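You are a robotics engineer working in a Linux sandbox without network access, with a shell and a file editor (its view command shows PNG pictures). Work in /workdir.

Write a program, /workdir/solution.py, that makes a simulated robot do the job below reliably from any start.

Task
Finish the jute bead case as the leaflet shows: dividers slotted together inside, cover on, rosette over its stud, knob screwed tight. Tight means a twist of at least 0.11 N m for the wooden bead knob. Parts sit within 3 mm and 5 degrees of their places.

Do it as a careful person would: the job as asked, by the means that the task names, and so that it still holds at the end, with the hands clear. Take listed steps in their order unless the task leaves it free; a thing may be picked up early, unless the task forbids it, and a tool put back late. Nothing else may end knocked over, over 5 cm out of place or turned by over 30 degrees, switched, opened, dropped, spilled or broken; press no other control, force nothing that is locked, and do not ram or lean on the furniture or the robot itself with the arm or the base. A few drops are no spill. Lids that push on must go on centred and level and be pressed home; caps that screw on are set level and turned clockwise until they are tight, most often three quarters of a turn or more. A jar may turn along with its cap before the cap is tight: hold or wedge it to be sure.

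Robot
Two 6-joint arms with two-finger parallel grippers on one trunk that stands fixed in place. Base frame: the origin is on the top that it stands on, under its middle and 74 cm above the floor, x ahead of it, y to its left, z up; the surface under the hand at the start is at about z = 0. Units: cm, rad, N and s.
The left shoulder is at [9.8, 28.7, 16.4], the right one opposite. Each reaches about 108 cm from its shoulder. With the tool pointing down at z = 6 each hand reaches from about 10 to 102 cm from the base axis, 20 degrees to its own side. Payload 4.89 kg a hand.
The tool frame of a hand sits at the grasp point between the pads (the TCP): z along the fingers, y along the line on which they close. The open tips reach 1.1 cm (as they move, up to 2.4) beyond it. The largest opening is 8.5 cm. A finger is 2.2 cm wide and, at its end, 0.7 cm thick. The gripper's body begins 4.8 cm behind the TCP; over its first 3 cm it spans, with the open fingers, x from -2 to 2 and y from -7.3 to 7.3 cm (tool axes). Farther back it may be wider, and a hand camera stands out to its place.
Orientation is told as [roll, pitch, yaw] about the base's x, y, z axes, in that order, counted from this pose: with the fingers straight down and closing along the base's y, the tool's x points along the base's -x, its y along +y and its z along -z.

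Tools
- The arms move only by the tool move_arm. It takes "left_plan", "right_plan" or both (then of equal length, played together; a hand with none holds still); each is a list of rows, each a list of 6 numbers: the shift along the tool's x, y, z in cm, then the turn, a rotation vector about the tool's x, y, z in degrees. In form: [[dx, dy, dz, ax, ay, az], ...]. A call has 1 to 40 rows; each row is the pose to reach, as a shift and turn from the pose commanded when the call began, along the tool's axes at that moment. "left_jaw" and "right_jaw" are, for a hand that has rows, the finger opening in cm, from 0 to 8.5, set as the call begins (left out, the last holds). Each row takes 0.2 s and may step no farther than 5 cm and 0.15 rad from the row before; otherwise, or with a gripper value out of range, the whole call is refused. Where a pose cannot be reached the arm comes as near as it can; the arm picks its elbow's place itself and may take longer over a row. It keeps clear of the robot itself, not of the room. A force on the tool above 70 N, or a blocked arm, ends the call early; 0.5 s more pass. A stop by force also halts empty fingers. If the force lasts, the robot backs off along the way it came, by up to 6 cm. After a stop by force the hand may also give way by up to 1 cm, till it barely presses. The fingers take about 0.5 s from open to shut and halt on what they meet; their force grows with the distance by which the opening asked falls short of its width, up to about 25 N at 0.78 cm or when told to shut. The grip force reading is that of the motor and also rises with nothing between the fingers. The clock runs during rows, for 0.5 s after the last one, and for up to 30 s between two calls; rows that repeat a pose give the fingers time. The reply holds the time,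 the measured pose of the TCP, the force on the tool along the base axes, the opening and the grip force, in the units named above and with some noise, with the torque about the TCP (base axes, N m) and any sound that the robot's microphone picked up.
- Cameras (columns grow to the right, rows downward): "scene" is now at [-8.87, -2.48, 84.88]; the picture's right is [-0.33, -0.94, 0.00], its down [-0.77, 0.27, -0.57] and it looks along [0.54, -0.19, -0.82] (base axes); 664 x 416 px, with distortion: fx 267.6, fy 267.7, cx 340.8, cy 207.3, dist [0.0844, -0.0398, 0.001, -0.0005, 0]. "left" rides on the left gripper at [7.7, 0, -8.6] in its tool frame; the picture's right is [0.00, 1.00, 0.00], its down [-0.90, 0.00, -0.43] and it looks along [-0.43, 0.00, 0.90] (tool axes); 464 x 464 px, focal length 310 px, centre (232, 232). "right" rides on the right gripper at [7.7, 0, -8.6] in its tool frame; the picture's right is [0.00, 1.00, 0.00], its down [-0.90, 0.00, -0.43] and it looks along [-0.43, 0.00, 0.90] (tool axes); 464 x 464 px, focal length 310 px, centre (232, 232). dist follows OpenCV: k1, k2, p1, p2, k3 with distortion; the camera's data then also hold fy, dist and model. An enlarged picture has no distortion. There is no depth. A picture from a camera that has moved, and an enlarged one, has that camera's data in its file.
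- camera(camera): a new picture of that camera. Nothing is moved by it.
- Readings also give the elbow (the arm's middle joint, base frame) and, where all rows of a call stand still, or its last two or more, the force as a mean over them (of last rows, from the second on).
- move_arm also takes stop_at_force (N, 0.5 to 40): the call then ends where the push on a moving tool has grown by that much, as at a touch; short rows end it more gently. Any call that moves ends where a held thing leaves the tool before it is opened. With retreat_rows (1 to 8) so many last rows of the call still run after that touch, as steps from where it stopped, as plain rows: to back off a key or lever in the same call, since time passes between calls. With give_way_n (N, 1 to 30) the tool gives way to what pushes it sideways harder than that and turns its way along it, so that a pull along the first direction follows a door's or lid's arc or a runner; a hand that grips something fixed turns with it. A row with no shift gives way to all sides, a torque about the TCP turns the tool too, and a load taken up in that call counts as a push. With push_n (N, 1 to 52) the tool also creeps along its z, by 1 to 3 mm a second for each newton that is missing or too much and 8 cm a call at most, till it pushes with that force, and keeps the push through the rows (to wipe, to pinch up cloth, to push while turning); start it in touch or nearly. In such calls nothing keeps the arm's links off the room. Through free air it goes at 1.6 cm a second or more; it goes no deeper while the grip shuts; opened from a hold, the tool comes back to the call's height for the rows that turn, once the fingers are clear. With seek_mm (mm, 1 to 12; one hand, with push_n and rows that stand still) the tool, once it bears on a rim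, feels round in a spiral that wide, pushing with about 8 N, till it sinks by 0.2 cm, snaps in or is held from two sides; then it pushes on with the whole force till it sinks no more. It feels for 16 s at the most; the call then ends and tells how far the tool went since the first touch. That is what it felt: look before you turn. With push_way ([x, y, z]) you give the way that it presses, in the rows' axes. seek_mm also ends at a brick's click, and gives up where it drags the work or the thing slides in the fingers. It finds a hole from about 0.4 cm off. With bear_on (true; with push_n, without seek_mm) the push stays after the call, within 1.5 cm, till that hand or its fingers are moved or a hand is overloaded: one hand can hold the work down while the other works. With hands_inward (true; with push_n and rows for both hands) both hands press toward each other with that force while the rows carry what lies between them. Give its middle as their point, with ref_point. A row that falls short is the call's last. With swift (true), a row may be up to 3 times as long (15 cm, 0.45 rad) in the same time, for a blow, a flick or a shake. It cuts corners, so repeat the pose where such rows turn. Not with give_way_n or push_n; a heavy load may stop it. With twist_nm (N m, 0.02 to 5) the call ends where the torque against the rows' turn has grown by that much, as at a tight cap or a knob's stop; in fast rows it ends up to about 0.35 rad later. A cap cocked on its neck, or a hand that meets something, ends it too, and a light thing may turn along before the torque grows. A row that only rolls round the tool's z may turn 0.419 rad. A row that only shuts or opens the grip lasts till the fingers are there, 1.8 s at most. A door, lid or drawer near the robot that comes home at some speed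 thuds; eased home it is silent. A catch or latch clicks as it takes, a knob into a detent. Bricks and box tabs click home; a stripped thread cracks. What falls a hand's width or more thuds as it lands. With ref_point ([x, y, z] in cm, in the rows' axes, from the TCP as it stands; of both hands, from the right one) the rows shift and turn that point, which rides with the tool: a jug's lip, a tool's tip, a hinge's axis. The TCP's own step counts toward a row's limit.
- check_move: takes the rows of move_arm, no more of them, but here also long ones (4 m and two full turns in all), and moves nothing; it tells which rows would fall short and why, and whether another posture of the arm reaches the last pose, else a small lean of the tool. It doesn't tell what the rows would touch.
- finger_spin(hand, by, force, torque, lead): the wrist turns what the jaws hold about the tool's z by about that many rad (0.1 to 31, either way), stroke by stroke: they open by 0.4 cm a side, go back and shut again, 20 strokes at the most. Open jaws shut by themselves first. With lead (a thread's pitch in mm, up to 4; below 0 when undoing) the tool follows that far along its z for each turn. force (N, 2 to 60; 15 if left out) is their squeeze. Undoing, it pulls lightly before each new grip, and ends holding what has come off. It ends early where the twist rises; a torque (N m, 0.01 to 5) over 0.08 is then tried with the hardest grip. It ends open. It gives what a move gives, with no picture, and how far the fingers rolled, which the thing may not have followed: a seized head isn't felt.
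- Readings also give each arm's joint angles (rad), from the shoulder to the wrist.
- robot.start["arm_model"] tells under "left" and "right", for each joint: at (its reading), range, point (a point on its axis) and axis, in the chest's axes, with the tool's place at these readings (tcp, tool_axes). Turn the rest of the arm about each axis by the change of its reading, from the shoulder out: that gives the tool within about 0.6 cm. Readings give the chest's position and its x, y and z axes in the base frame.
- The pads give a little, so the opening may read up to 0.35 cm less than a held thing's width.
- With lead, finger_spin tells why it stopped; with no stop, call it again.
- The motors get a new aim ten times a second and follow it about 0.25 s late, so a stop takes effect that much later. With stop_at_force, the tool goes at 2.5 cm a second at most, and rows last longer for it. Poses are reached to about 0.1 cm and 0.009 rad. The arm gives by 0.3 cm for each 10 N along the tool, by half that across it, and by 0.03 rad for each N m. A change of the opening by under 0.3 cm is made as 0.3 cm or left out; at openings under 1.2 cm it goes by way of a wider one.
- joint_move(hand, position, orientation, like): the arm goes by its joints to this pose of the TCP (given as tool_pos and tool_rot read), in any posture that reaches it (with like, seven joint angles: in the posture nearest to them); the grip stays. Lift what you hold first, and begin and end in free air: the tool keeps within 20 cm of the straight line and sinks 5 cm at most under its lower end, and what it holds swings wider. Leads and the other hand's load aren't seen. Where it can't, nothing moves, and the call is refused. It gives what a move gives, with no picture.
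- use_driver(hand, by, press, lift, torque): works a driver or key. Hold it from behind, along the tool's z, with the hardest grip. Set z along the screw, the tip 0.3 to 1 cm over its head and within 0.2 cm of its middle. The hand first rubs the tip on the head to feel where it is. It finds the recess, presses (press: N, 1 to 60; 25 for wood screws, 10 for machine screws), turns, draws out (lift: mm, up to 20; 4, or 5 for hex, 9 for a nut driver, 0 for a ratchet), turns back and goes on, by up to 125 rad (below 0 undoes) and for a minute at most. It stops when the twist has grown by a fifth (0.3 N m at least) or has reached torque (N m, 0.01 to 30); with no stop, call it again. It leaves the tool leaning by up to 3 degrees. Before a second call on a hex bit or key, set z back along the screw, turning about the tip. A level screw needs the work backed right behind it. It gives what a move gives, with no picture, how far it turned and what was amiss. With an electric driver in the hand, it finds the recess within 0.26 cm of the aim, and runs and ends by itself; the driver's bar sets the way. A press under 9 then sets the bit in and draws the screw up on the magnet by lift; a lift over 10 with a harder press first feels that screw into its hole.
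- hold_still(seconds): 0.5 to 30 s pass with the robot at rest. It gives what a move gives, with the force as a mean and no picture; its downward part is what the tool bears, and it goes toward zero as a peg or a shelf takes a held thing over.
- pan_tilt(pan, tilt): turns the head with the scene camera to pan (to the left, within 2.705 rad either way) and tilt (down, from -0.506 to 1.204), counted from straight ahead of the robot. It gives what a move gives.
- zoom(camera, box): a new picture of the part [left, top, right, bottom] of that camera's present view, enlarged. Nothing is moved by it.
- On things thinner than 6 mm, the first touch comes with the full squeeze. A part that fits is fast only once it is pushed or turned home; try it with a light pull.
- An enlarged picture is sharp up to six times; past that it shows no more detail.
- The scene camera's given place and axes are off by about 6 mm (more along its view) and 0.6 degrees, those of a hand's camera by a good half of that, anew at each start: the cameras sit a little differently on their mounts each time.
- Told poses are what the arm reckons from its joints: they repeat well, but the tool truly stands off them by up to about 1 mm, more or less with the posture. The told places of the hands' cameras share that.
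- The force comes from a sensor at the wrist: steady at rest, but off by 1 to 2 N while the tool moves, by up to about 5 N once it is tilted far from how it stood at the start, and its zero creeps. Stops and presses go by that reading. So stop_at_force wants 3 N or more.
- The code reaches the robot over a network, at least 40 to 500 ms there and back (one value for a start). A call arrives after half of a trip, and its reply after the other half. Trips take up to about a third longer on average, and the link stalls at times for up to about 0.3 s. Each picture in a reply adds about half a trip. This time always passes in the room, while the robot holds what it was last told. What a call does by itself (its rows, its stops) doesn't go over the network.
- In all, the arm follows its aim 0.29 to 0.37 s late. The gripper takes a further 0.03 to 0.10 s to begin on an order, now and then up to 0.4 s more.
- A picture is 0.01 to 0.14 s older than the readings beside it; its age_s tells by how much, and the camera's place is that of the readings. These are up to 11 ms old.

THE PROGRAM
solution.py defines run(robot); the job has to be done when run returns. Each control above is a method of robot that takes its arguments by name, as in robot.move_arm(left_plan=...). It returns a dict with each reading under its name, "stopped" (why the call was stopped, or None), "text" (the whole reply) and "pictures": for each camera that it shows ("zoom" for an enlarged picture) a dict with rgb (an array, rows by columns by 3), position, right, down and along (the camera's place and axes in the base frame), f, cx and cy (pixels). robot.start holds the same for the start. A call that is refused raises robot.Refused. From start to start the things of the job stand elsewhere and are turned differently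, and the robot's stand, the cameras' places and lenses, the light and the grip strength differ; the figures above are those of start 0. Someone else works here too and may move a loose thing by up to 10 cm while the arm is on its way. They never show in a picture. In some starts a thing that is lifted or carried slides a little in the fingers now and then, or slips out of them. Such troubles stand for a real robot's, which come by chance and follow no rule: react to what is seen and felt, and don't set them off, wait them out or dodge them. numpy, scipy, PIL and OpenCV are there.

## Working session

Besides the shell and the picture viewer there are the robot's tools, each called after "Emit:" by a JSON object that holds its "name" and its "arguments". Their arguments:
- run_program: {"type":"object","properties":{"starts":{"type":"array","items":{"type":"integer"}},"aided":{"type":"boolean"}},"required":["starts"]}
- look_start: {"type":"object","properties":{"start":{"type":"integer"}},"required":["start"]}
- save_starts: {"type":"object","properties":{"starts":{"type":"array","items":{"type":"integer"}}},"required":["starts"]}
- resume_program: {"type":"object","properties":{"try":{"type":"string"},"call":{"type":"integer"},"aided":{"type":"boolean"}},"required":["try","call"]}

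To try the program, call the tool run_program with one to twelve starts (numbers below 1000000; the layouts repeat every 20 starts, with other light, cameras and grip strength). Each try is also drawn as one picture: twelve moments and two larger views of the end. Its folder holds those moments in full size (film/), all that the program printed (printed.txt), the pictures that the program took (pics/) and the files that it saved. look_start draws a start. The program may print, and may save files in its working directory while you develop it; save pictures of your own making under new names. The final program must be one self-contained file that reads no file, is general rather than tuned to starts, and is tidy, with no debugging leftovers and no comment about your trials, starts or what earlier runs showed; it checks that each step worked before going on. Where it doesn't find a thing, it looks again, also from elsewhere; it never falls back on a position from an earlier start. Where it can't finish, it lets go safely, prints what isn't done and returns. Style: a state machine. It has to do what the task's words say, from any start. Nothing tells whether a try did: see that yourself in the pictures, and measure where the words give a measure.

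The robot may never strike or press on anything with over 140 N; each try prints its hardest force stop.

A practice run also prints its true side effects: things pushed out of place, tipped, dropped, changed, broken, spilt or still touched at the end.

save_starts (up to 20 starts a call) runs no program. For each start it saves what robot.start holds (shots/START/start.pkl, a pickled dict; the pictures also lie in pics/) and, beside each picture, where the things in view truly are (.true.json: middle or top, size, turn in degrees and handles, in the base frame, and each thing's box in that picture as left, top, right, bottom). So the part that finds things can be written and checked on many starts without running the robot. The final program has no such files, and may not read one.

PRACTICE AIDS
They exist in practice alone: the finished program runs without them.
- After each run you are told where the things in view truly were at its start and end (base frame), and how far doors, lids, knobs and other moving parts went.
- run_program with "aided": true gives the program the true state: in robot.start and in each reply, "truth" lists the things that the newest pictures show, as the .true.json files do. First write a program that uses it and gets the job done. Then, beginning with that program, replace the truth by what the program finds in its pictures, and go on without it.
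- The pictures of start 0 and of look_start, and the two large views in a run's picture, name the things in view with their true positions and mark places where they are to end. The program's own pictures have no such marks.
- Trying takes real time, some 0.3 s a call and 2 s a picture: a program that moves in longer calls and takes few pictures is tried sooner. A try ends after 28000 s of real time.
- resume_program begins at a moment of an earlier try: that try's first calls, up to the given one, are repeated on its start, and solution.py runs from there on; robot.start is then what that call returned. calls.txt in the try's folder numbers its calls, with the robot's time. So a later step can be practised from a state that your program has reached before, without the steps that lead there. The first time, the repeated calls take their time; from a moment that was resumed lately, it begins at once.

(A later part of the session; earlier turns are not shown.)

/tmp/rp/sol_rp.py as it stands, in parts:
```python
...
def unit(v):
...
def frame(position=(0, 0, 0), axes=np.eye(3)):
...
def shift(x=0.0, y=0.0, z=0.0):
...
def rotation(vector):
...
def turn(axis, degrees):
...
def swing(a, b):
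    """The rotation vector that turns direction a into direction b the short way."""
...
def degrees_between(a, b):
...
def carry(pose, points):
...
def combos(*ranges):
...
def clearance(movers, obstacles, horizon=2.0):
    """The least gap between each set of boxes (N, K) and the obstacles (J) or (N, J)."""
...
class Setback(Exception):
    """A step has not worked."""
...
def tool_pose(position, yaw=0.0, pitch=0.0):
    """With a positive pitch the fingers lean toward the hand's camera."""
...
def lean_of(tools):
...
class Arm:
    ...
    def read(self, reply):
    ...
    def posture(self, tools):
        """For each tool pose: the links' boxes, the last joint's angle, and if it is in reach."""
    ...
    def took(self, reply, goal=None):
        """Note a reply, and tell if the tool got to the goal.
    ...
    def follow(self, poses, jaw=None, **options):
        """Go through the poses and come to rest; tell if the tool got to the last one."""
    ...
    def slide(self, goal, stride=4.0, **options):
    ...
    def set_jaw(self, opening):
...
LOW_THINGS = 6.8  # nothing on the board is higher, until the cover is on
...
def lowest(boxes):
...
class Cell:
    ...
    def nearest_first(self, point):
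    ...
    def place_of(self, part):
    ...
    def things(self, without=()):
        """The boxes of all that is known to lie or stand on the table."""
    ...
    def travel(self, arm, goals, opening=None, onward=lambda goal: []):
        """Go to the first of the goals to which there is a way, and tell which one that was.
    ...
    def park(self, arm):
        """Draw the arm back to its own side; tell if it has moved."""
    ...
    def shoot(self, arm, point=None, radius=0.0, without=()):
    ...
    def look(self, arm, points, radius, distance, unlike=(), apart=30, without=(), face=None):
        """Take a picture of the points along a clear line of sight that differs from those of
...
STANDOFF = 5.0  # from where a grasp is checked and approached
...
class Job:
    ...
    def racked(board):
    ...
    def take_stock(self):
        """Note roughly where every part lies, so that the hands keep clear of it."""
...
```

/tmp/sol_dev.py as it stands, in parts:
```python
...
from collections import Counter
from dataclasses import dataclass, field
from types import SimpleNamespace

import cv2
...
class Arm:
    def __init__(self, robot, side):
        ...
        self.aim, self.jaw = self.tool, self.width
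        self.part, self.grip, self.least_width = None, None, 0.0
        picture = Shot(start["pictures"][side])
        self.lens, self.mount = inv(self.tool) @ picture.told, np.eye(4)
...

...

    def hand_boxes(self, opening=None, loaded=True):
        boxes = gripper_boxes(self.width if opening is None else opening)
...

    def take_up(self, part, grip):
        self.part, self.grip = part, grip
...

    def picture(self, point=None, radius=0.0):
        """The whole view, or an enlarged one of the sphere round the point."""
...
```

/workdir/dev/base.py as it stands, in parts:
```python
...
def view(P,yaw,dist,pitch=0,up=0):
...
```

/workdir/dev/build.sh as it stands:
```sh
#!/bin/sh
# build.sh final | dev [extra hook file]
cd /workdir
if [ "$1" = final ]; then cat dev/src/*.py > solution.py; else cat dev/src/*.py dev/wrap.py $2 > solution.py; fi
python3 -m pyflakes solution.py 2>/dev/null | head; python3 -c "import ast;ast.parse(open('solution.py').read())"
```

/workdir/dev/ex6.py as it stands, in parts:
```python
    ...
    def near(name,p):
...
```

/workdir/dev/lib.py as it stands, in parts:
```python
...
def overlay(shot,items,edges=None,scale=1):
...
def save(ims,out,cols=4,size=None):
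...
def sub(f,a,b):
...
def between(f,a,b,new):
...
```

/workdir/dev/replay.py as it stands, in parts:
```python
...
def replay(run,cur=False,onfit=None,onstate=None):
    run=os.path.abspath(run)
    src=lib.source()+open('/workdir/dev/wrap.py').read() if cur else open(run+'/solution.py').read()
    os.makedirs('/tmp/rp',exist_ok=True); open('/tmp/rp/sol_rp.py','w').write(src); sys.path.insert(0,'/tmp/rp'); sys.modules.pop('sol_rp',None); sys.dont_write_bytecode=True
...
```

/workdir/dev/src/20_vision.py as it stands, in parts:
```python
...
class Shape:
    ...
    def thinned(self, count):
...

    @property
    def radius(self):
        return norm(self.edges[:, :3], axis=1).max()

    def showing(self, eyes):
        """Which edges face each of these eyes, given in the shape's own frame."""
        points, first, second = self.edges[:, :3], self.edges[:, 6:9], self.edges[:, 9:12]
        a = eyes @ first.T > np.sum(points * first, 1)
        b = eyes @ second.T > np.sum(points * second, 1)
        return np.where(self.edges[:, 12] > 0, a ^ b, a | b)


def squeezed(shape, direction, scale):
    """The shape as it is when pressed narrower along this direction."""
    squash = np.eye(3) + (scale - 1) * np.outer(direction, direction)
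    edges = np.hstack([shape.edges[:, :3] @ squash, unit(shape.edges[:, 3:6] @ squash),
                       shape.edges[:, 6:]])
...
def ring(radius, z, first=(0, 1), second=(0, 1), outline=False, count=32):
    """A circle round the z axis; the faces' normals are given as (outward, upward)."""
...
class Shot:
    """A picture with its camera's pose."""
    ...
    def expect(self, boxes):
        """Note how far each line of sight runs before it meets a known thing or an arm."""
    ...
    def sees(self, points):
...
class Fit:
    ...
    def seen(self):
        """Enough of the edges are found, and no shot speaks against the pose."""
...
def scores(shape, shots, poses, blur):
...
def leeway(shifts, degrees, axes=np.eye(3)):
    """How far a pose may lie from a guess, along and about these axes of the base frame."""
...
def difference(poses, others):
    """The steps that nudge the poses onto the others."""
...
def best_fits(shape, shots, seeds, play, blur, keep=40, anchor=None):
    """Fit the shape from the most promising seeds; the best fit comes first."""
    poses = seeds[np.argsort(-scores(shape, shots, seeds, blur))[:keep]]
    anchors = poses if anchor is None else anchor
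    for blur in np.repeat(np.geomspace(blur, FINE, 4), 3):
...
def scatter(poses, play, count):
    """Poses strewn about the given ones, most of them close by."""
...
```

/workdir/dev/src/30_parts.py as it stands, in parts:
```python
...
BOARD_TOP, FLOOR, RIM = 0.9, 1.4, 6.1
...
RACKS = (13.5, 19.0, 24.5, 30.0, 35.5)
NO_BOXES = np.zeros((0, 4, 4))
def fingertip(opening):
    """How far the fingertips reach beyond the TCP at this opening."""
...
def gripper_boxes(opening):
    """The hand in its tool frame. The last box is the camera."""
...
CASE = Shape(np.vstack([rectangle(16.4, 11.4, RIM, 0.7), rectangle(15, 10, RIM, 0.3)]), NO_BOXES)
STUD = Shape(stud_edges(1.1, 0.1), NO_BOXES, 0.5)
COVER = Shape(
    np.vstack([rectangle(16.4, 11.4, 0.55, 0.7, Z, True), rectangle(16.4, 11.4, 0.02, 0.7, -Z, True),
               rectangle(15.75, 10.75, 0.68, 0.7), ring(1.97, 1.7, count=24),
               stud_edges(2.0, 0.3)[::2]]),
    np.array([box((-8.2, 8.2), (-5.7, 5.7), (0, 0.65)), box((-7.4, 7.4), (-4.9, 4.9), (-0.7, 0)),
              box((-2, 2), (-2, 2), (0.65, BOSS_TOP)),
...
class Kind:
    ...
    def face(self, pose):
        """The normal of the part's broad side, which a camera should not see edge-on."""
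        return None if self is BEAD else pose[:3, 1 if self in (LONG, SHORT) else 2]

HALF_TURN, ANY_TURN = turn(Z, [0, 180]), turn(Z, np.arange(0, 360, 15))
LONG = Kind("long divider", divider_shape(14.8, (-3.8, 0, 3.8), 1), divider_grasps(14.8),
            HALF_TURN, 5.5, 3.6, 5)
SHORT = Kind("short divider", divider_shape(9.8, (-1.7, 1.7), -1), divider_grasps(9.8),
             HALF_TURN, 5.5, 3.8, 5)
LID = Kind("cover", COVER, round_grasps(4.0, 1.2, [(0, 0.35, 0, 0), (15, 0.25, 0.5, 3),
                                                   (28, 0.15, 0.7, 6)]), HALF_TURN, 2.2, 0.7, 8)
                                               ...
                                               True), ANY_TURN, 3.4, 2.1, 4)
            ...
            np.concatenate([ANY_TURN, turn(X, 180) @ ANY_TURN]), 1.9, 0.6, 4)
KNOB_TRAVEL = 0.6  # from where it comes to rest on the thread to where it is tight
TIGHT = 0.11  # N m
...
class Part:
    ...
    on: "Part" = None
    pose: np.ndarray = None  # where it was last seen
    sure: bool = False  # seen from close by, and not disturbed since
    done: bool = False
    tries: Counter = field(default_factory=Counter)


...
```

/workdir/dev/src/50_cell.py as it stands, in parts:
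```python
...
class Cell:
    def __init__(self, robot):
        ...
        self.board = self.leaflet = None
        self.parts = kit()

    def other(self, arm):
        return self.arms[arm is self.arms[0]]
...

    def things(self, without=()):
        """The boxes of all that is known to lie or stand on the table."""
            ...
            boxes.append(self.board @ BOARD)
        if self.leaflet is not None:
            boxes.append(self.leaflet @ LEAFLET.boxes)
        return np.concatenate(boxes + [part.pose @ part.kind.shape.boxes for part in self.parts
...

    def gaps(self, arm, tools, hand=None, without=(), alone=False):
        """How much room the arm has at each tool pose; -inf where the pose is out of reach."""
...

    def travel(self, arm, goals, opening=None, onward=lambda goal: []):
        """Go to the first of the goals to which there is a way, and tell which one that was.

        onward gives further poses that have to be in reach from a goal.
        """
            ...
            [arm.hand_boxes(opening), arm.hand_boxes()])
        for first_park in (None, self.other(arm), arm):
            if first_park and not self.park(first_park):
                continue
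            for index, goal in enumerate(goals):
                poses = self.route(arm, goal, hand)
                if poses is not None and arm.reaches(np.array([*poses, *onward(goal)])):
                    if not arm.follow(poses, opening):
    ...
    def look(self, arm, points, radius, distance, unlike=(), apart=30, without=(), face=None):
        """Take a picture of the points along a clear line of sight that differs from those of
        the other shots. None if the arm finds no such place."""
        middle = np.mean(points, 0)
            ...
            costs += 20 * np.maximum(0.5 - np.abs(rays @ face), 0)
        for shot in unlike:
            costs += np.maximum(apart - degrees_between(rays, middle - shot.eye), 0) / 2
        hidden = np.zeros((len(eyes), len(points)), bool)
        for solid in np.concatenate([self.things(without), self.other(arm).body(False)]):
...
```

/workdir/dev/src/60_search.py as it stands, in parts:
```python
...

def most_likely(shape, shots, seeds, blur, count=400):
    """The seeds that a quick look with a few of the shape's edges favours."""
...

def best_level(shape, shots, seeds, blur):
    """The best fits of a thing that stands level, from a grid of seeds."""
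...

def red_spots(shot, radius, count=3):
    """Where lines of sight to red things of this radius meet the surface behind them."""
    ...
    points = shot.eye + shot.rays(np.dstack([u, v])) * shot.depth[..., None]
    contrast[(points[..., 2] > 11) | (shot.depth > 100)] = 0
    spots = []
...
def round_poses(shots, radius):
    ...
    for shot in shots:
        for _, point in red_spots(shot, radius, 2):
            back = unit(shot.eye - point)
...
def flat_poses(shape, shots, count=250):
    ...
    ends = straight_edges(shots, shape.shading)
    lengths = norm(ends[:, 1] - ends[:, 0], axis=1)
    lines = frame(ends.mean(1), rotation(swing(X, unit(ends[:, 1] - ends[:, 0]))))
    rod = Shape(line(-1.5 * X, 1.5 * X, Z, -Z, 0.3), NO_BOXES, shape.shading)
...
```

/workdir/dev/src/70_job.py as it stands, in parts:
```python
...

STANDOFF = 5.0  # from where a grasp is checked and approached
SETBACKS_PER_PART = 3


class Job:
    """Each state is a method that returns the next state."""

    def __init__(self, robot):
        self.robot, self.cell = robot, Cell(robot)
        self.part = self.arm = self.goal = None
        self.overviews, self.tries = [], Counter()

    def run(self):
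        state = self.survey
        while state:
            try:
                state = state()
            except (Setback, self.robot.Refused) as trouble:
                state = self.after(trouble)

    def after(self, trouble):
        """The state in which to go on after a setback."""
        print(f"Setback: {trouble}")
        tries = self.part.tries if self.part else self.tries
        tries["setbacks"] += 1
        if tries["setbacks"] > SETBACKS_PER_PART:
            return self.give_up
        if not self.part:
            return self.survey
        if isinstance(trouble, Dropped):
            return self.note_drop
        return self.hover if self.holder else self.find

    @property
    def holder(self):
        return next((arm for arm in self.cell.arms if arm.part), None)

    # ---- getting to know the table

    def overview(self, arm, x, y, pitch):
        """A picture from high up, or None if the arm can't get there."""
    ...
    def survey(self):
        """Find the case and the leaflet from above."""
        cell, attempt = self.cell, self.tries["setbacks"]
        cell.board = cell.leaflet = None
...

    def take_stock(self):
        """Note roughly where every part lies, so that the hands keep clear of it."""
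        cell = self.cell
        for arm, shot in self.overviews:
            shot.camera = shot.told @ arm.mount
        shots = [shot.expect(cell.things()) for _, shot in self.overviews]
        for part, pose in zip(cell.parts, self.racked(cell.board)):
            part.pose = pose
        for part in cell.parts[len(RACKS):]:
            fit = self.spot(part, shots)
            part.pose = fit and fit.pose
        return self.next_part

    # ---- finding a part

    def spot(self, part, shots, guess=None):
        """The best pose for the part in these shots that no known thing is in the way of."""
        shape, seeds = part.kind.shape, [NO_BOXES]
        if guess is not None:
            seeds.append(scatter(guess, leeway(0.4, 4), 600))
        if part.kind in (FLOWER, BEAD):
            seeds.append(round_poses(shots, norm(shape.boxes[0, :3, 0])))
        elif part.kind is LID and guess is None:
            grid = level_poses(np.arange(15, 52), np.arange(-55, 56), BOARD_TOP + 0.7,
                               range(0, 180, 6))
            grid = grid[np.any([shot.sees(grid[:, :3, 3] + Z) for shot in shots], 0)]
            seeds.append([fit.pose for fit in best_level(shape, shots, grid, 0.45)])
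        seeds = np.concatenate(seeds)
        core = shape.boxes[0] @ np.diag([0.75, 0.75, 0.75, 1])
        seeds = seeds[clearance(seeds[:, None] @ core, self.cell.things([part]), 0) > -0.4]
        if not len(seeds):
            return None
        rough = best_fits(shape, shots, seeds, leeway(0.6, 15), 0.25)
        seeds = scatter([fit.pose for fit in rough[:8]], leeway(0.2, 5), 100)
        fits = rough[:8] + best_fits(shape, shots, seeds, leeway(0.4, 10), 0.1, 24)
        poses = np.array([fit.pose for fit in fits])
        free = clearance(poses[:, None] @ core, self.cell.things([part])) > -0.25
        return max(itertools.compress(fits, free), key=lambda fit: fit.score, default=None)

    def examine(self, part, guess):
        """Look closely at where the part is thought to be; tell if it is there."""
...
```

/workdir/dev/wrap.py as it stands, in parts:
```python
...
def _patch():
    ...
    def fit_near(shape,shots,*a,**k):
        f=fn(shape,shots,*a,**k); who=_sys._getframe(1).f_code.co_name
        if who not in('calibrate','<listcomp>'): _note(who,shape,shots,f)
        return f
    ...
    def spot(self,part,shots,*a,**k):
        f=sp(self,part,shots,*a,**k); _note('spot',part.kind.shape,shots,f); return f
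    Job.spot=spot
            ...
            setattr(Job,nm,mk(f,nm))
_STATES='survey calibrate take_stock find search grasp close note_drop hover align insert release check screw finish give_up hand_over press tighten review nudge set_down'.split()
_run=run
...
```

View /workdir/pics/a.png

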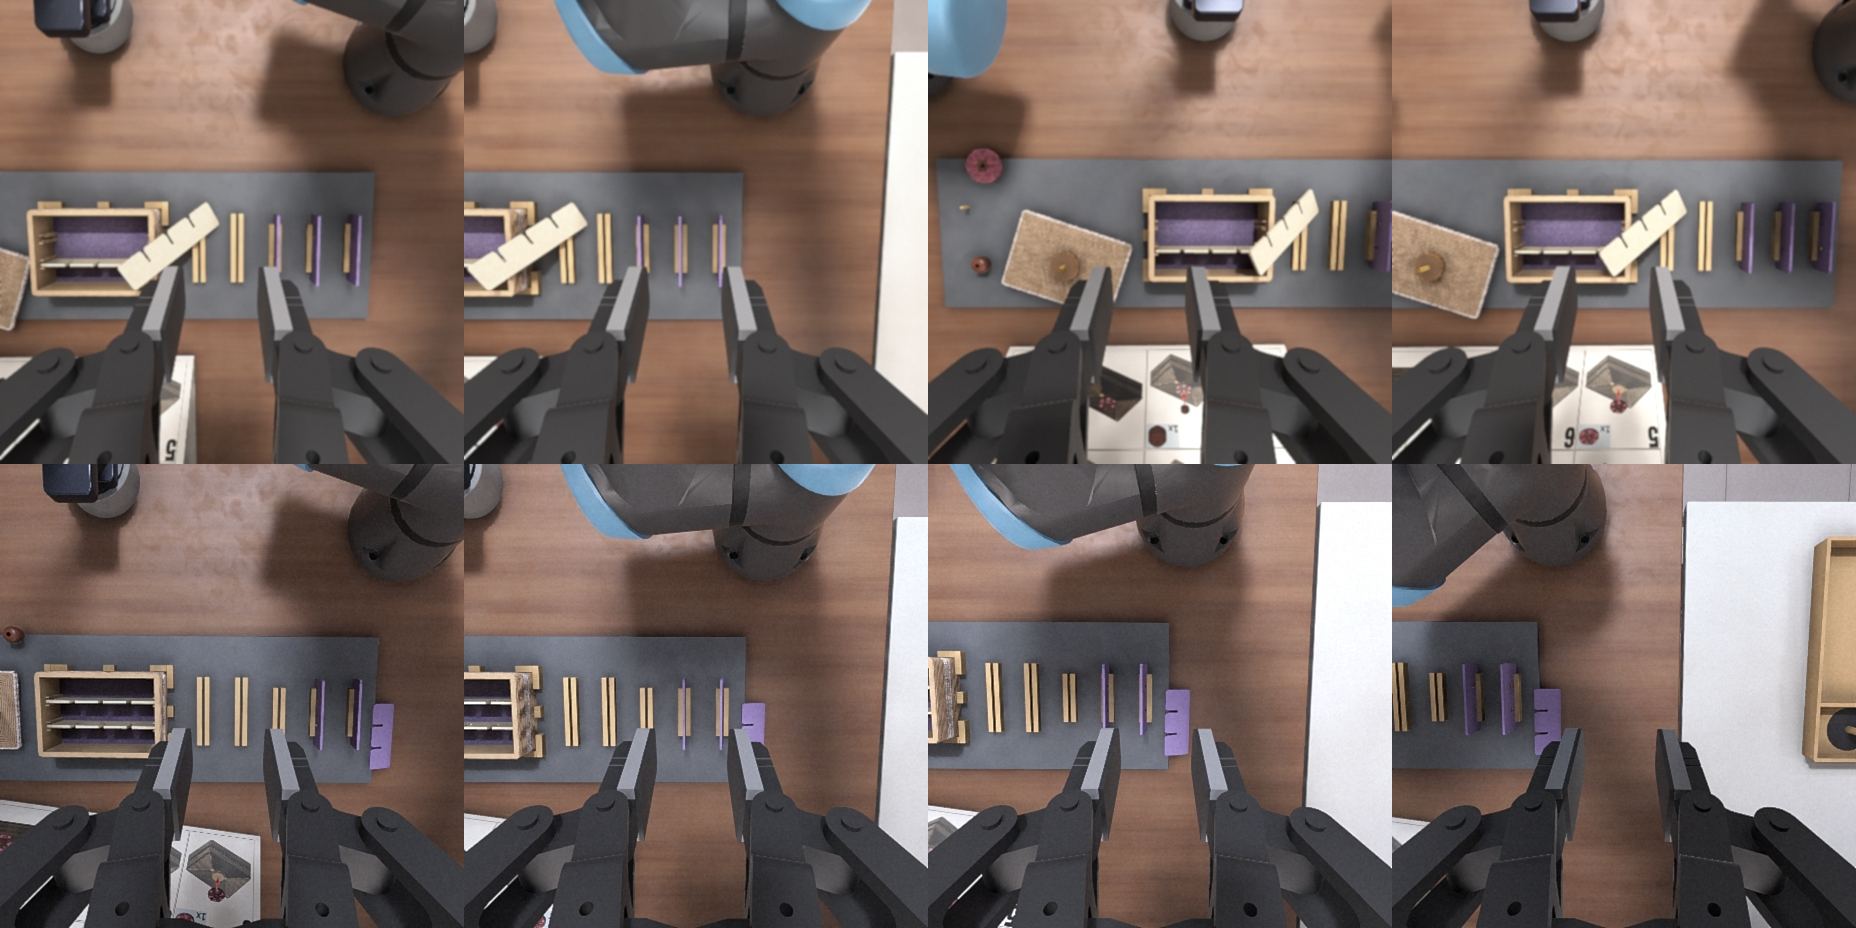

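```bash
cd /workdir && python3 - <<'E'
import sys; sys.path.insert(0,'dev')
from lib import sub,between
# ---- arm
sub('40','''        self.part, self.grip, self.least_width = None, None, 0.0
''','''        self.part = self.grip = None  # what it holds, and that part's pose in the tool frame
        self.least_width = self.loose = 0.0
''')
between('40','    def take_up','    def picture','''    @property
    def load(self):
        """The pose of the part in the hand."""
        return self.tool @ self.grip

    def take_up(self, part, pose, loose):
        self.part, self.grip = part, inv(self.tool) @ pose
        self.least_width, self.loose = max(0.12, 0.5 * self.width), loose

    def let_go(self):
        """Open the hand just enough, and tell where its part was."""
        pose, self.part = self.load, None
        self.set_jaw(self.loose)
        return pose

''')
sub('30','''    pose: np.ndarray = None  # where it was last seen
    sure: bool = False  # seen from close by, and not disturbed since
''','''    pose: np.ndarray = None  # None while it is held or lost
    near: np.ndarray = None  # where it was last known to be
''')
# ---- cell
sub('50','''        for first_park in (None, self.other(arm), arm):
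            if first_park and not self.park(first_park):
''','''        in_the_way = [each for each in (arm, self.other(arm)) if not each.part]
        for first_park in [None] + in_the_way:
            if first_park and not self.park(first_park):
''')
sub('50','''    def gaps(self''','''    def may_rest(self, part, poses, slack):
        """At which poses the part lies on something, in nothing, and not where another one is."""
        boxes = part.kind.shape.boxes
        others = [other for other in self.parts if other is not part and other.pose is not None]
        solid = self.things([part] + [other for other in others if other.kind in DIVIDERS])
        core = poses[:, None] @ boxes[0] @ np.diag([0.7, 0.7, 0.7, 1])
        good = clearance(core, solid, 0) > -slack
        lowered = (shift(z=-0.3 - slack) @ poses[good])[:, None] @ boxes
        good[good] = clearance(lowered, self.things([part], leaflet=False), 0.1) < 0
        for other in others:
            if other.kind in DIVIDERS:
                local = inv(other.pose) @ poses
                within = np.abs(local[:, :3, 3]) < np.diag(other.kind.shape.boxes[0])[:3] + 0.5
                good &= ~(within.all(1) & (np.abs(local[:, 1, 1]) > 0.9))
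        return good

    def gaps(self''')
sub('50','def things(self, without=()):','def things(self, without=(), leaflet=True):')
sub('50','        if self.leaflet is not None:\n            boxes','        if leaflet and self.leaflet is not None:\n            boxes')
sub('50','''        for shot in unlike:
            costs += np.maximum(apart - degrees_between(rays, middle - shot.eye), 0) / 2
''','''        for eye in unlike:
            costs += np.maximum(apart - degrees_between(rays, middle - eye), 0) / 2
''')
sub('50','''        """Take a picture of the points along a clear line of sight that differs from those of
        the other shots. None if the arm finds no such place."""''','''        """Take a picture of the points along a clear line of sight that differs from those of
        the other eyes. None if the arm finds no such place."""''')
sub('30',"KNOB_TRAVEL = 0.6","DIVIDERS = (LONG, SHORT)\nKNOB_TRAVEL = 0.6")
sub('30',"1 if self in (LONG, SHORT) else 2","1 if self in DIVIDERS else 2")
sub('10',"from types import SimpleNamespace\n","")
sub('20','''    @property
    def radius(self):''','''    def landmarks(self, pose):
        """A few points spread over the shape."""
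        return carry(pose, self.thinned(9).edges[:, :3])

    @property
    def radius(self):''')
# ---- search
between('60','def most_likely','def best_level','''def varied(poses, radius, grain):
    """The indices of the poses that differ from all earlier ones by about the grain."""
    keys = np.hstack([poses[:, :3, 3], radius / 2 * poses[:, :3, 2]]) / grain
    return np.sort(np.unique(np.rint(keys), axis=0, return_index=True)[1])


def most_likely(shape, shots, seeds, blur, count=400):
    """The seeds that a quick look with a few of the shape's edges favours."""
    return seeds[np.argsort(-scores(shape.thinned(50), shots, seeds, blur))[:count]]


def variants(shape, poses):
    """Poses that are easily mistaken for these: close by, turned over, or slid along."""
    flipped = np.concatenate([poses, poses @ turn(X, 180)])
    found = [scatter(poses, leeway(0.2, 5), 100), flipped]
    if shape.sides:
        found.append((flipped[:, None] @ shift(np.arange(-7, 7, 0.25))).reshape(-1, 4, 4))
    return np.concatenate(found)


def resting_fits(cell, part, shots, seeds):
    """The distinct fits of a part that lies among the known things; the best comes first."""
    shape = part.kind.shape
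    seeds = most_likely(shape, shots, seeds[cell.may_rest(part, seeds, 0.5)], 0.25, 3000)
    seeds = seeds[varied(seeds, shape.radius, 0.4)[:600]]
    fits = best_fits(shape, shots, seeds, leeway(0.6, 15), 0.25, 60)
    for polish in (True, False):
        poses = np.reshape([fit.pose for fit in fits], (-1, 4, 4))
        possible = cell.may_rest(part, poses, 0.3)
        fits, poses = list(itertools.compress(fits, possible)), poses[possible]
        fits = [fits[index] for index in varied(poses, shape.radius, 1.5)[:6]]
        if polish:
            for fit in list(fits):
                fits += best_fits(shape, shots, variants(shape, fit.pose[None]), leeway(0.4, 10),
                                  0.1, 8)
            fits.sort(key=lambda fit: -fit.score)
    return fits


def register(shot, shape, pose):
    """Correct the camera's pose by a thing whose pose is known, if enough of it shows."""
    fit = fit_near(shape, [shot], pose, leeway(0.15, 0.1), 200)
    if fit.seen and fit.expected[0] > 20:
        shot.camera = pose @ inv(fit.pose) @ shot.camera
    return shot


''')
sub('20','''    poses = seeds[np.argsort(-scores(shape, shots, seeds, blur))[:keep]]
''','''    if not len(seeds):
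        return []
    poses = seeds[np.argsort(-scores(shape, shots, seeds, blur))[:keep]]
''')
sub('60','''    lengths = norm(ends[:, 1] - ends[:, 0], axis=1)
''','''    if not len(ends):
        return NO_BOXES
    lengths = norm(ends[:, 1] - ends[:, 0], axis=1)
''')
sub('60','contrast[(points[..., 2] > 11) | (shot.depth > 100)] = 0','''on_leaflet = (points[..., 2] > 0.5) & (points[..., 0] > leaflet_x)
    contrast[on_leaflet | (points[..., 2] > 11) | (shot.depth > 100)] = 0''')
s=open('dev/src/60_search.py').read()
s=s.replace('''    on_leaflet = (points[..., 2] > 0.5) & (points[..., 0] > leaflet_x)
    contrast[on_leaflet | (points[..., 2] > 11) | (shot.depth > 100)] = 0''','''    contrast[(points[..., 2] > 11) | (shot.depth > 100)] = 0''').replace("red_spots(shot, radius, 2)","red_spots(shot, radius)").replace("def red_spots(shot, radius, count=3)","def red_spots(shot, radius, count=4)")
open('dev/src/60_search.py','w').write(s)

between('70','    def take_stock',None,'''    def take_stock(self):
        """Note roughly where every part lies, so that the hands keep clear of it."""
        cell = self.cell
        for arm, shot in self.overviews:
            shot.camera = shot.told @ arm.mount
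        shots = [shot.expect(cell.things()) for _, shot in self.overviews]
        for part in cell.parts:
            part.near = cell.board[:3, 3]
        for part, pose in zip(cell.parts, self.racked(cell.board)):
            part.pose = pose
        for part in cell.parts[len(RACKS):]:
            fits = self.spot(part, shots)
            part.pose = fits[0].pose if fits and fits[0].seen else None
        return self.next_part

    def next_part(self):
        self.part = next((part for part in self.cell.parts if not part.done), None)
        return self.find if self.part else self.finish

    # ---- finding a part

    def spot(self, part, shots, guess=None):
        """Where the part may lie, going by these shots; the best fit comes first."""
        shape = part.kind.shape
        if not shape.sides:
            seeds = [round_poses(shots, shape.boxes[0, 0, 0])]
        else:
            seeds = [flat_poses(shape, shots) if guess is None else NO_BOXES]
        if guess is not None:
            seeds.append(scatter(guess, leeway(0.4, 4), 600))
        elif part.kind is LID:
            grid = level_poses(np.arange(15, 52), np.arange(-55, 56), BOARD_TOP + 0.7,
                               range(0, 180, 6))
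            grid = grid[np.any([shot.sees(grid[:, :3, 3] + Z) for shot in shots], 0)]
            seeds.append(np.reshape([fit.pose for fit in best_level(shape, shots, grid, 0.45)],
                                    (-1, 4, 4)))
        return resting_fits(self.cell, part, shots, np.concatenate(seeds))

    def views(self, part, points, radius, distance, count, face=None):
        """Pictures of the points from different sides, by the nearer hand if it can."""
        cell, shots = self.cell, []
        for arm in cell.nearest_first(np.mean(points, 0)):
            while len(shots) < count:
                eyes = [shot.eye for shot in shots] + self.doubted
                shot = cell.look(arm, points, radius, distance, eyes, 35, [part], face)
                if not shot:
                    break
                shots.append(self.registered(shot))
        return shots

    def registered(self, shot):
        cover = self.cell.cover
        return register(shot, *((COVER, cover.pose) if cover.done else (CASE, self.cell.board)))

    def examine(self, part, guess):
        """Look closely at where the part is thought to be; tell if it is there."""
        shape = part.kind.shape
        shots = self.views(part, shape.landmarks(guess), shape.radius + 2.5,
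                           17 + 0.6 * shape.radius, 2, part.kind.face(guess))
        fits = self.spot(part, shots, guess) if len(shots) == 2 else []
        if fits and fits[0].seen:
            part.pose = fits[0].pose
            return True
        return False

    def find(self):
        """Make sure of the part where it was last seen."""
        part = self.part
        if part.pose is None:
            return self.search
        if self.examine(part, part.pose):
            return self.judge
        part.near, part.pose = part.pose[:3, 3], None
        return self.search

    def search(self):
        """Look round where the part was last, and then over the rest of the table."""
        part = self.part
        grid = sorted(itertools.product((20, 40), range(-44, 45, 22)),
                      key=lambda spot: norm(spot - part.near[:2]))
        for x, y in [part.near[:2], *grid]:
            points = (x, y, 3) + ring(7, 0, count=8)[:, :3]
            shots = self.views(part, points, 16, 30, 3)
            for fit in self.spot(part, shots)[:2]:
                if fit.support > 0.3 and self.examine(part, fit.pose):
                    return self.judge
        raise Setback(f"the {part.kind.name} was not found")

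    def offset(self, part):
        """How far the part lies from its place, in cm and in degrees."""
        places = self.cell.place_of(part) @ part.kind.symmetries
        steps = difference(part.pose, places)
        if part.on:
            return norm(steps[0, :3]), degrees_between(part.pose[:3, 2], places[:, :3, 2]).min()
        return norm(steps[0, :3]), np.degrees(norm(steps[:, 3:], axis=1).min())

    def judge(self):
        """Decide what is left to do with a part that has just been seen."""
        part = self.part
        distance, angle = self.offset(part)
        if part.kind is BEAD:
            return self.screw if distance < KNOB_TRAVEL + 0.3 and angle < 10 else self.reach
        if distance > 0.25 or angle > 4:
            return self.reach
        print(f"The {part.kind.name} sits {10 * distance:.1f} mm and {angle:.1f} degrees "
              "from its place.")
        part.done = True
        return self.next_part

    # ---- taking a part

    def placings(self, arm, grip, opening):
        """Tool poses that put the part in its place when held so, the easiest first."""
        cell, part = self.cell, self.part
        tools = cell.place_of(part) @ part.kind.symmetries @ inv(grip)
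        tools = tools[lean_of(tools) < STEEPEST]
        for height in (0, part.kind.hover):
            gaps = cell.gaps(arm, shift(z=height) @ tools, gripper_boxes(opening), [part], True)
            tools = tools[gaps > 0.1]
        turning = norm(difference(arm.aim, tools)[:, 3:], axis=1)
        return tools[np.argsort(arm.strain(tools) + turning / 2)]

    def handovers(self, giver, grip, opening):
        """Ways to pass the part on: where it is held out, and the other hand's grasp of it."""
        cell, part, taker = self.cell, self.part, self.cell.other(giver)
        in_the_way = np.concatenate(inv(grip) @ BACK_OFF[:, None] @ gripper_boxes(opening))
        for grasp in sorted(part.kind.grasps, key=lambda grasp: grasp.cost):
            tools = np.array([inv(grip), grasp.tool])
            hand = grasp.tool @ BACK_OFF[:, None] @ gripper_boxes(grasp.opening)
            if (degrees_between(*tools[:, :3, 2]) > 2 * STEEPEST
                    or clearance(hand, in_the_way).min() < 0.4
                    or not len(self.placings(taker, inv(grasp.tool), grasp.opening))):
                continue
            upright = frame(axes=rotation(swing(unit(tools[:, :3, 2].sum(0)), -Z)))
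            poses = shift(*MEETING_POINT) @ ANY_TURN @ upright
            giving, taking = poses @ tools[0], poses @ tools[1]
            room = np.min([cell.gaps(giver, giving, gripper_boxes(opening), [part], True),
                           cell.gaps(taker, taking, gripper_boxes(grasp.opening), [part], True),
                           clearance(giver.posture(giving)[0], taker.posture(taking)[0], 4) - 2], 0)
            outward = giving[:, 1, 2] * np.sign(giver.base[1])
            costs = 4 * outward + giver.strain(giving) / 2 + taker.strain(taking) / 2
            if (room > 1).any():
                yield poses[np.where(room > 1, costs, np.inf).argmin()], grasp

    def grasps(self, arm):
        """The grasps for which this arm has room, the easiest first."""
        cell, part = self.cell, self.part
        tools = part.pose @ np.array([grasp.tool for grasp in part.kind.grasps])
        costs = [grasp.cost for grasp in part.kind.grasps] + lean_of(tools) / 12 + arm.strain(tools)
        for index in np.argsort(costs):
            grasp, way = part.kind.grasps[index], tools[index] @ BACK_OFF
            if lean_of(way[0]) < STEEPEST and all(
                    cell.gaps(arm, poses, gripper_boxes(opening), [part], True).min() > 0
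                    for poses, opening in ((way, grasp.opening), (way[:1], grasp.width))):
                yield grasp

    def reach(self):
        """Bring a hand to the best grasp: one that lets it place the part, or else pass it on."""
        cell, part = self.cell, self.part
        tests = ((lambda *hold: len(self.placings(*hold)), 40),
                 (lambda *hold: next(self.handovers(*hold), None), 3))
        for (test, count), arm in itertools.product(tests, cell.nearest_first(part.pose[:3, 3])):
            useful = (grasp for grasp in self.grasps(arm)
                      if test(arm, inv(grasp.tool), grasp.opening))
            if self.approach(arm, part.pose, list(itertools.islice(useful, count))):
                return self.close
        raise Setback(f"no hand can get at the {part.kind.name}")

    def approach(self, arm, pose, grasps):
        """Go to just short of one of the grasps; tell if there was a way."""
        goals = [pose @ grasp.tool @ BACK_OFF[-1] for grasp in grasps]
        index = self.cell.travel(arm, goals, grasps[0].opening, STANDOFF) if grasps else None
        if index is not None:
            self.arm, self.grasp = arm, grasps[index]
        return index is not None

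    def close(self):
        """Make sure that the part is still there, take it, and lift it clear."""
        cell, part, arm, grasp, giver = self.cell, self.part, self.arm, self.grasp, self.holder
        shape, name = part.kind.shape, part.kind.name
        guess = giver.load if giver else part.pose
        shots = [cell.shoot(each, guess[:3, 3], shape.radius + 1, [part])
                 for each in (arm, giver) if each]
        play = leeway(0.3, 5) if giver else leeway((0.2, 0.2, 0.04), (0.7, 0.7, 1.5))
        fit = fit_near(shape, shots, guess, play, 1500)
        if not fit.seen:
            raise Setback(f"the {name} is no longer where it was seen")
        goal = fit.pose @ grasp.tool
        arm.slide(goal @ shift(z=-3), jaw=grasp.opening)
        arm.slide(goal, 0.4, stop_at_force=5)
        reached = (inv(arm.tool) @ goal)[2, 3] < 0.4
        if reached:
            arm.set_jaw(0)
        if not reached or not 0.6 * grasp.width < arm.width < grasp.width + 0.4:
            arm.set_jaw(grasp.opening)
            arm.slide(arm.aim @ BACK_OFF[-1])
            raise Setback(f"the fingers did not get hold of the {name}")
        aside = (inv(fit.pose) @ arm.tool)[:3, 3] - grasp.tool[:3, 3]
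        pose = fit.pose @ frame(grasp.tool[:3, 1] * (aside @ grasp.tool[:3, 1]))
        if giver:
            giver.let_go()
        arm.take_up(part, pose, grasp.opening)
        part.pose = None
        if giver:
            giver.slide(giver.aim @ BACK_OFF[-1] @ BACK_OFF[-1])
            cell.park(giver)
        else:
            rise = max(LOW_THINGS - lowest(arm.tool @ arm.hand_boxes()), part.kind.entry + 1)
            arm.slide(shift(z=rise) @ arm.aim, 1.5)
        return self.carry_over

    def hand_over(self):
        """Hold the part out, and bring the other hand to a grasp that lets it place the part."""
        cell, giver = self.cell, self.holder
        taker = cell.other(giver)
        for pose, grasp in itertools.islice(self.handovers(giver, giver.grip, giver.loose), 4):
            cell.park(taker)
            if (cell.travel(giver, [pose @ inv(giver.grip)]) is not None
                    and self.approach(taker, giver.load, [grasp])):
                return self.close
        return self.set_down

    def note_drop(self):
        """Draw back from where the part fell."""
        arm = self.holder
        self.part.near = arm.let_go()[:3, 3]
        arm.slide(shift(z=6) @ arm.aim, jaw=8.5)
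        return self.search

    def set_down(self):
        """Put the part on a free spot of the table, to take it anew."""
        cell, part, arm = self.cell, self.part, self.holder
        boxes = arm.hand_boxes()
        x, y, yaw = combos(range(14, 44, 4), range(-40, 41, 8), (0, 45, -45, 90, -90))
        tools = shift(x, y) @ turn(Z, yaw) @ frame(axes=arm.aim[:3, :3])
        tools = shift(z=BOARD_TOP + 1.5 - lowest(tools[:, None] @ boxes)) @ tools
        tools = tools[cell.gaps(arm, tools, alone=True) > 1.2]
        tools = tools[np.argsort(norm(difference(arm.aim, tools) * ([1] * 3 + [5] * 3), axis=1))]
        cell.travel(arm, tools[:24:3])
        drop = lowest(arm.tool @ boxes)
        arm.slide(shift(z=-drop - 0.3) @ arm.aim, 0.4, stop_at_force=4)
        part.pose = arm.let_go()
        arm.slide(arm.aim @ BACK_OFF[-1])
        return self.give_up if self.spent else self.find

    # ---- putting it in its place

    def carry_over(self):
        """Carry the part to just over its place; beside the stud, so that this stays in view."""
        cell, part, arm = self.cell, self.part, self.holder
        aside = part.kind.shape.radius if part.on else 0
        goals = [shift(*(-aside * unit(tool[:2, 0])), part.kind.hover) @ tool
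                 for tool in self.placings(arm, arm.grip, arm.loose)[:8]]
        if not goals or cell.travel(arm, goals) is None:
            return self.hand_over
        return self.align

    def measure(self):
        """See from both hands how the part is held; gives its place as the holding hand sees it."""
        cell, part, arm = self.cell, self.part, self.holder
        shape, flat = part.kind.shape, part.kind in DIVIDERS
        seat, base = (STUD, part.on.pose) if part.on else (CASE, cell.board)
        points = np.vstack([shape.landmarks(arm.load), seat.landmarks(base)])
        middle = (points.min(0) + points.max(0)) / 2
        radius = norm(points - middle, axis=1).max() + 1
        eyes = [(arm.tool @ arm.lens)[:3, 3]] + self.doubted
        side = cell.look(cell.other(arm), points, radius, 26, eyes, 55, [part.on],
                         part.kind.face(arm.load) if flat else None)
        if not side:
            raise Setback(f"the other hand can't get a view of the {part.kind.name}")
        arm.follow(arm.aim[None])
        own = cell.shoot(arm, middle, radius, [part.on])
        covering = np.concatenate([arm.load @ shape.boxes, cell.things([part.on])])
        fit = fit_near(seat, [own.expect(covering)], base,
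                       leeway((0.15, 0.15, 0.03), (0.05, 0.05, 0.3)))
        base = fit.pose if fit.seen else base
        register(side.expect(covering), seat, base)
        shots = [shot.expect(cell.things()) for shot in (own, side)]
        if part.kind is FLOWER:
            shape = squeezed(shape, arm.grip[1, :3], (arm.width + 0.1) / 4.8)
        play = leeway((0.5, 0.06, 0.5), (1, 8, 1) if flat else (4, 8, 6), arm.tool[:3, :3])
        fit = fit_near(shape, shots, arm.load, play, 3000)
        if not fit.seen:
            self.doubted = [side.eye]
            raise Setback(f"the {part.kind.name} is not seen in the hand")
        arm.grip = inv(arm.tool) @ fit.pose
        return base @ part.place

    def align(self):
        """Measure the part in the hand, and work out the tool pose that seats it."""
        part, arm = self.part, self.holder
        places = self.measure() @ part.kind.symmetries
        held = arm.load
        place = places[norm(difference(held, places)[:, 3:], axis=1).argmin()]
        if part.on:
            place = frame(place[:3, 3], rotation(swing(held[:3, 2], place[:3, 2])) @ held[:3, :3])
        self.goal, self.doubted = place @ inv(arm.grip), []
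        return self.insert

    def insert(self):
        """Line the part up over its place and lower it until it bears."""
        part, arm, kind = self.part, self.holder, self.part.kind
        above = shift(z=kind.hover) @ self.goal
        if norm(difference(arm.aim, above)[3:]) > 0.04:
            arm.slide(shift(z=0.7) @ arm.aim)
        for _ in range(3):
            arm.slide(above, 1.5)
            if norm((arm.load - above @ arm.grip)[:2, 3]) < 0.06:
                break
        for push in (kind.push, 2.5 * kind.push):
            arm.slide(shift(z=-0.5) @ self.goal, 0.2 if part.on else 0.3, stop_at_force=push)
            height = arm.tool[2, 3] - self.goal[2, 3]
            if height < 0.15 or height > kind.entry - 0.5:
                break
        if height > 0.3:
            arm.slide(above, 1.0)
            raise Setback(f"the {kind.name} stuck {height:.1f} cm over its place")
        return self.release

    def release(self):
        arm = self.arm = self.holder
        self.part.pose = arm.let_go()
        arm.slide(shift(z=2) @ arm.aim @ shift(z=-3), 2.0)
        return self.check

    def check(self):
        """Look from both hands at the part that has been let go."""
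        cell, part = self.cell, self.part
        shape = part.kind.shape
        middle, radius = (part.pose, 4) if part.on else (cell.board @ shift(z=RIM), 10)
        shots = [self.registered(cell.shoot(arm, middle[:3, 3], radius, [part]))
                 for arm in cell.arms]
        fit = fit_near(shape, shots, part.pose, leeway(0.3, 3))
        if fit.seen:
            part.pose = fit.pose
        if not fit.seen or self.judge() == self.reach:
            raise Setback(f"the {part.kind.name} is not seen in its place")
        return self.screw if part.kind is BEAD else self.next_part

    def screw(self):
        """Take the knob from straight above and turn it until it is tight."""
        cell, part, arm = self.cell, self.part, self.arm
        cell.park(cell.other(arm))
        centre = np.append(cell.place_of(part)[:2, 3], part.pose[2, 3])
        tool = tool_pose(centre + Z * (fingertip(2.4) - 0.6))
        if cell.travel(arm, [shift(z=3) @ tool], 3.8) is None:
            raise Setback("the hand can't get over the knob")
        arm.slide(tool, 0.4, stop_at_force=5)
        for _ in range(6):
            reply = self.robot.finger_spin(hand=arm.side, by=25, force=15, torque=0.2, lead=1.0)
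            arm.took(reply)
            if reply["stopped"]:
                break
        arm.slide(shift(z=5) @ arm.aim, jaw=4.5)
        self.examine(part, part.pose)
        part.done = True
        return self.next_part

    # ---- ending

    def finish(self):
        for arm in self.cell.arms:
            self.cell.park(arm)
        print("The bead case is finished.")

    def give_up(self):
        left = ", ".join(part.kind.name for part in self.cell.parts if not part.done)
        print(f"Not done: {left}")


def run(robot):
    Job(robot).run()
''')
between('70','STANDOFF = ','    # ---- getting to know','''STANDOFF = 5.0  # from where a grasp is checked and approached
BACK_OFF = shift(z=-np.linspace(0, STANDOFF, 5))
STEEPEST = 65  # degrees that a hand may lean
MEETING_POINT = (21, 0, 15)  # where a part changes hands
SETBACKS_PER_PART = 3


class Job:
    """Each state is a method that returns the next state."""

    def __init__(self, robot):
        self.robot, self.cell = robot, Cell(robot)
        self.part = self.arm = self.grasp = self.goal = None
        self.overviews, self.doubted, self.setbacks = [], [], Counter()

    def run(self):
        state = self.survey
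        while state:
            try:
                state = state()
            except (Setback, self.robot.Refused) as trouble:
                state = self.after(trouble)

    def after(self, trouble):
        """The state in which to go on after a setback."""
        print(f"Setback: {trouble}")
        self.setbacks[self.part] += 1
        if self.spent:
            return self.give_up
        if not self.part:
            return self.survey
        if isinstance(trouble, Dropped):
            return self.note_drop
        return self.carry_over if self.holder else self.find

    @property
    def spent(self):
        return self.setbacks[self.part] > SETBACKS_PER_PART

    @property
    def holder(self):
        return next((arm for arm in self.cell.arms if arm.part), None)

''')
sub('70','self.tries["setbacks"]','self.setbacks[None]')
sub('30','    tries: Counter = field(default_factory=Counter)\n','')
sub('10','from dataclasses import dataclass, field','from dataclasses import dataclass')
sub('50','''        self.parts = kit()
''','''        self.parts = kit()
        self.cover = next(part for part in self.parts if part.kind is LID)
''')
sub('50','opening=None, onward=lambda goal: []):','opening=None, onward=0.0):')
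sub('50','onward gives further poses that have to be in reach from a goal.','From there the hand has to be able to go onward by so much along its fingers.')
sub('50','np.array([*poses, *onward(goal)])','np.array([*poses, goal @ shift(z=onward)])')
sub('40','    def hand_boxes','''    def strain(self, tools):
        """A cost for poses that turn the wrist far, or the camera away from the robot."""
        return np.abs(self.posture(tools)[1]) + degrees_between(tools[:, :3, 0], -X) / 200

    def hand_boxes''')
sub('dev/wrap.py',"f=sp(self,part,shots,*a,**k); _note('spot',part.kind.shape,shots,f); return f","f=sp(self,part,shots,*a,**k); _note('spot '+str([int(g.score) for g in f]),part.kind.shape,shots,f[0] if f else None); return f")
sub('dev/wrap.py',"search grasp close note_drop hover align","search reach close note_drop carry_over align")
sub('dev/wrap.py',"not in('calibrate','<listcomp>')","not in('calibrate','<listcomp>','register')")
E
cat > dev/f2.py <<'E'
import sys; sys.path.insert(0,'dev')
import lib,pickle,time; lib.load(globals())
def mk(d):
    cell=Cell.__new__(Cell); cell.parts=kit(); cell.board=d['board']; cell.leaflet=d['leaflet']
    for p,q in zip(cell.parts,d['poses']): p.pose=q
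    shots=[]
    for s in d['shots']:
        c=s['camera']; sh=Shot(dict(right=c[:3,0],down=c[:3,1],along=c[:3,2],position=c[:3,3],f=s['f'],cx=s['centre'][0]+.5,cy=s['centre'][1]+.5,rgb=s['rgb']),screens=s['screens']); shots.append(sh.expect(cell.things()))
    return cell,cell.parts[d['part']],shots
if __name__=='__main__':
  ims=[]
  for f,k in (('/tmp/s9.pkl',(2,3,4)),('/tmp/s1.pkl',(2,8,9))):
    cell,part,shots=mk(pickle.load(open(f,'rb'))); shots=[shots[i] for i in k]; part.pose=None
    t=time.time(); e=straight_edges(shots,1.0); seeds=flat_poses(part.kind.shape,shots); t1=time.time()
    fits=resting_fits(cell,part,shots,seeds); print(len(e),len(seeds),t1-t,time.time()-t1)
    for g in fits: print(g.pose[:3,3],g.pose[:3,1],round(g.score),round(g.support,2),g.seen)
    ims+=[lib.overlay(s,[(part.kind.shape,g.pose) for g in fits[:1]]) for s in shots[:2]]
  lib.save(ims,'pics/a.png',4)
E
python3 dev/f2.py
```

```text
378 60000 0.3592393398284912 1.4456932544708252
[31.426 10.719  5.005] [-0.097  0.464  0.881] 113 0.59 True
[31.442 10.656  5.11 ] [-0.075  0.471  0.879] 83 0.45 True
[31.463 10.659  5.074] [-0.082  0.465  0.881] 74 0.44 True
[33.458  8.001  6.707] [ 0.109 -0.478 -0.872] 67 0.44 True
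[33.435  8.016  6.775] [ 0.104 -0.487 -0.867] 65 0.43 True
332 60000 0.2864396572113037 1.1799557209014893
[36.227 40.563  0.836] [ 0.014 -0.297 -0.955] 111 0.7 True
[36.212 40.565  0.848] [-0.015  0.298  0.954] 78 0.52 True
[32.369 18.512  2.717] [ 0.008 -0.353 -0.936] 44 0.42 False
[26.434 37.527  0.526] [-0.045  0.087 -0.995] 41 0.42 True
[32.348 20.804  4.078] [ 0.005  0.8   -0.6  ] 41 0.45 False
[32.491 35.322  2.926] [ 0.003  0.996 -0.091] 39 0.5 True
```

```bash
cd /workdir && dev/build.sh dev
```

```text
(no output)
```

Emit:
{"name": "run_program", "arguments": {"starts": [9,7], "aided": true}}

```text
start 9: the program ran to its end; ended at 403 s after 219 calls; force stops 1, the hardest at 70 N; side effects: none; picture: runs/015_start9/film.png
truly, at the start (base frame, cm): long card divider middle [32.5, 14.0, 2.8], turned 0.0 degrees; long card divider middle [32.5, 19.5, 2.8], turned 0.0 degrees; short card divider middle [32.5, 25.0, 2.8], turned 0.0 degrees; short card divider middle [32.5, 30.5, 2.8], turned 0.0 degrees; short card divider middle [32.5, 36.0, 2.8], turned 0.0 degrees; bead case cover middle [36.7, -19.7, 3.2], turned -109.0 degrees; pierced rosette middle [22.6, -31.3, 1.4], turned 119.0 degrees; wooden bead knob middle [36.7, -32.1, 1.9], turned 66.0 degrees; bead case leaflet middle [59.3, -8.1, 13.3], turned -90.0 degrees; jute bead case middle [32.5, 0.5, 3.5], turned -90.0 degrees; project board middle [32.5, 0.5, 1.4], turned -90.0 degrees
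truly, at the end (base frame, cm): long card divider middle [34.4, 1.5, 3.3], turned -90.0 degrees; long card divider middle [31.0, 1.5, 3.3], turned -90.0 degrees; short card divider middle [33.1, 23.2, 1.5], turned 0.0 degrees; short card divider middle [32.6, 31.5, 2.8], turned 0.0 degrees; bead case cover middle [36.9, -18.7, 3.2], turned -109.0 degrees; jute bead case middle [32.7, 1.5, 3.5], turned -90.0 degrees; project board middle [32.6, 1.5, 1.4], turned -90.0 degrees; bead case leaflet middle [59.3, -8.1, 13.3], turned -90.0 degrees
truly, parts that move: light switch rocker turns from -7 (shut) to 7 (open) degrees: 7 at the start, 7 to 7 on the way, 7 at the end
setbacks 7 | Not done: short divider, short divider, short divider, cover, rosette, knob

start 7: the program ran to its end; ended at 418 s after 246 calls; force stops 0; side effects: bb lid is still touched; picture: runs/015_start7/film.png
truly, at the start (base frame, cm): long card divider middle [32.5, 9.0, 2.8], turned 0.0 degrees; long card divider middle [32.5, 14.5, 2.8], turned 0.0 degrees; short card divider middle [32.5, 20.0, 2.8], turned 0.0 degrees; short card divider middle [32.5, 25.5, 2.8], turned 0.0 degrees; short card divider middle [32.5, 31.0, 2.8], turned 0.0 degrees; bead case cover middle [38.1, -23.9, 3.2], turned -81.0 degrees; pierced rosette middle [21.8, -36.6, 1.4], turned 131.0 degrees; wooden bead knob middle [40.2, -46.0, 1.1], turned -177.0 degrees; bead case leaflet middle [59.9, 6.0, 13.3], turned -94.0 degrees; jute bead case middle [32.5, -4.5, 3.5], turned -90.0 degrees; project board middle [32.5, -4.5, 1.4], turned -90.0 degrees
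truly, at the end (base frame, cm): long card divider middle [34.2, -4.5, 3.3], turned -90.0 degrees; long card divider middle [30.8, -4.5, 3.3], turned -90.0 degrees; short card divider middle [32.5, -8.3, 3.3], turned 0.0 degrees; short card divider middle [32.5, -4.5, 3.3], turned 0.0 degrees; short card divider middle [32.5, -0.6, 3.3], turned 0.0 degrees; bead case cover middle [32.6, -4.5, 9.8], turned -84.0 degrees; pierced rosette middle [21.8, -36.6, 1.4], turned 131.0 degrees; wooden bead knob middle [40.2, -46.0, 1.1], turned -177.0 degrees; jute bead case middle [32.5, -4.5, 3.5], turned -90.0 degrees; project board middle [32.5, -4.5, 1.4], turned -90.0 degrees; bead case leaflet middle [59.9, 6.0, 13.3], turned -94.0 degrees
setbacks 5 | Not done: cover, rosette, knob
```

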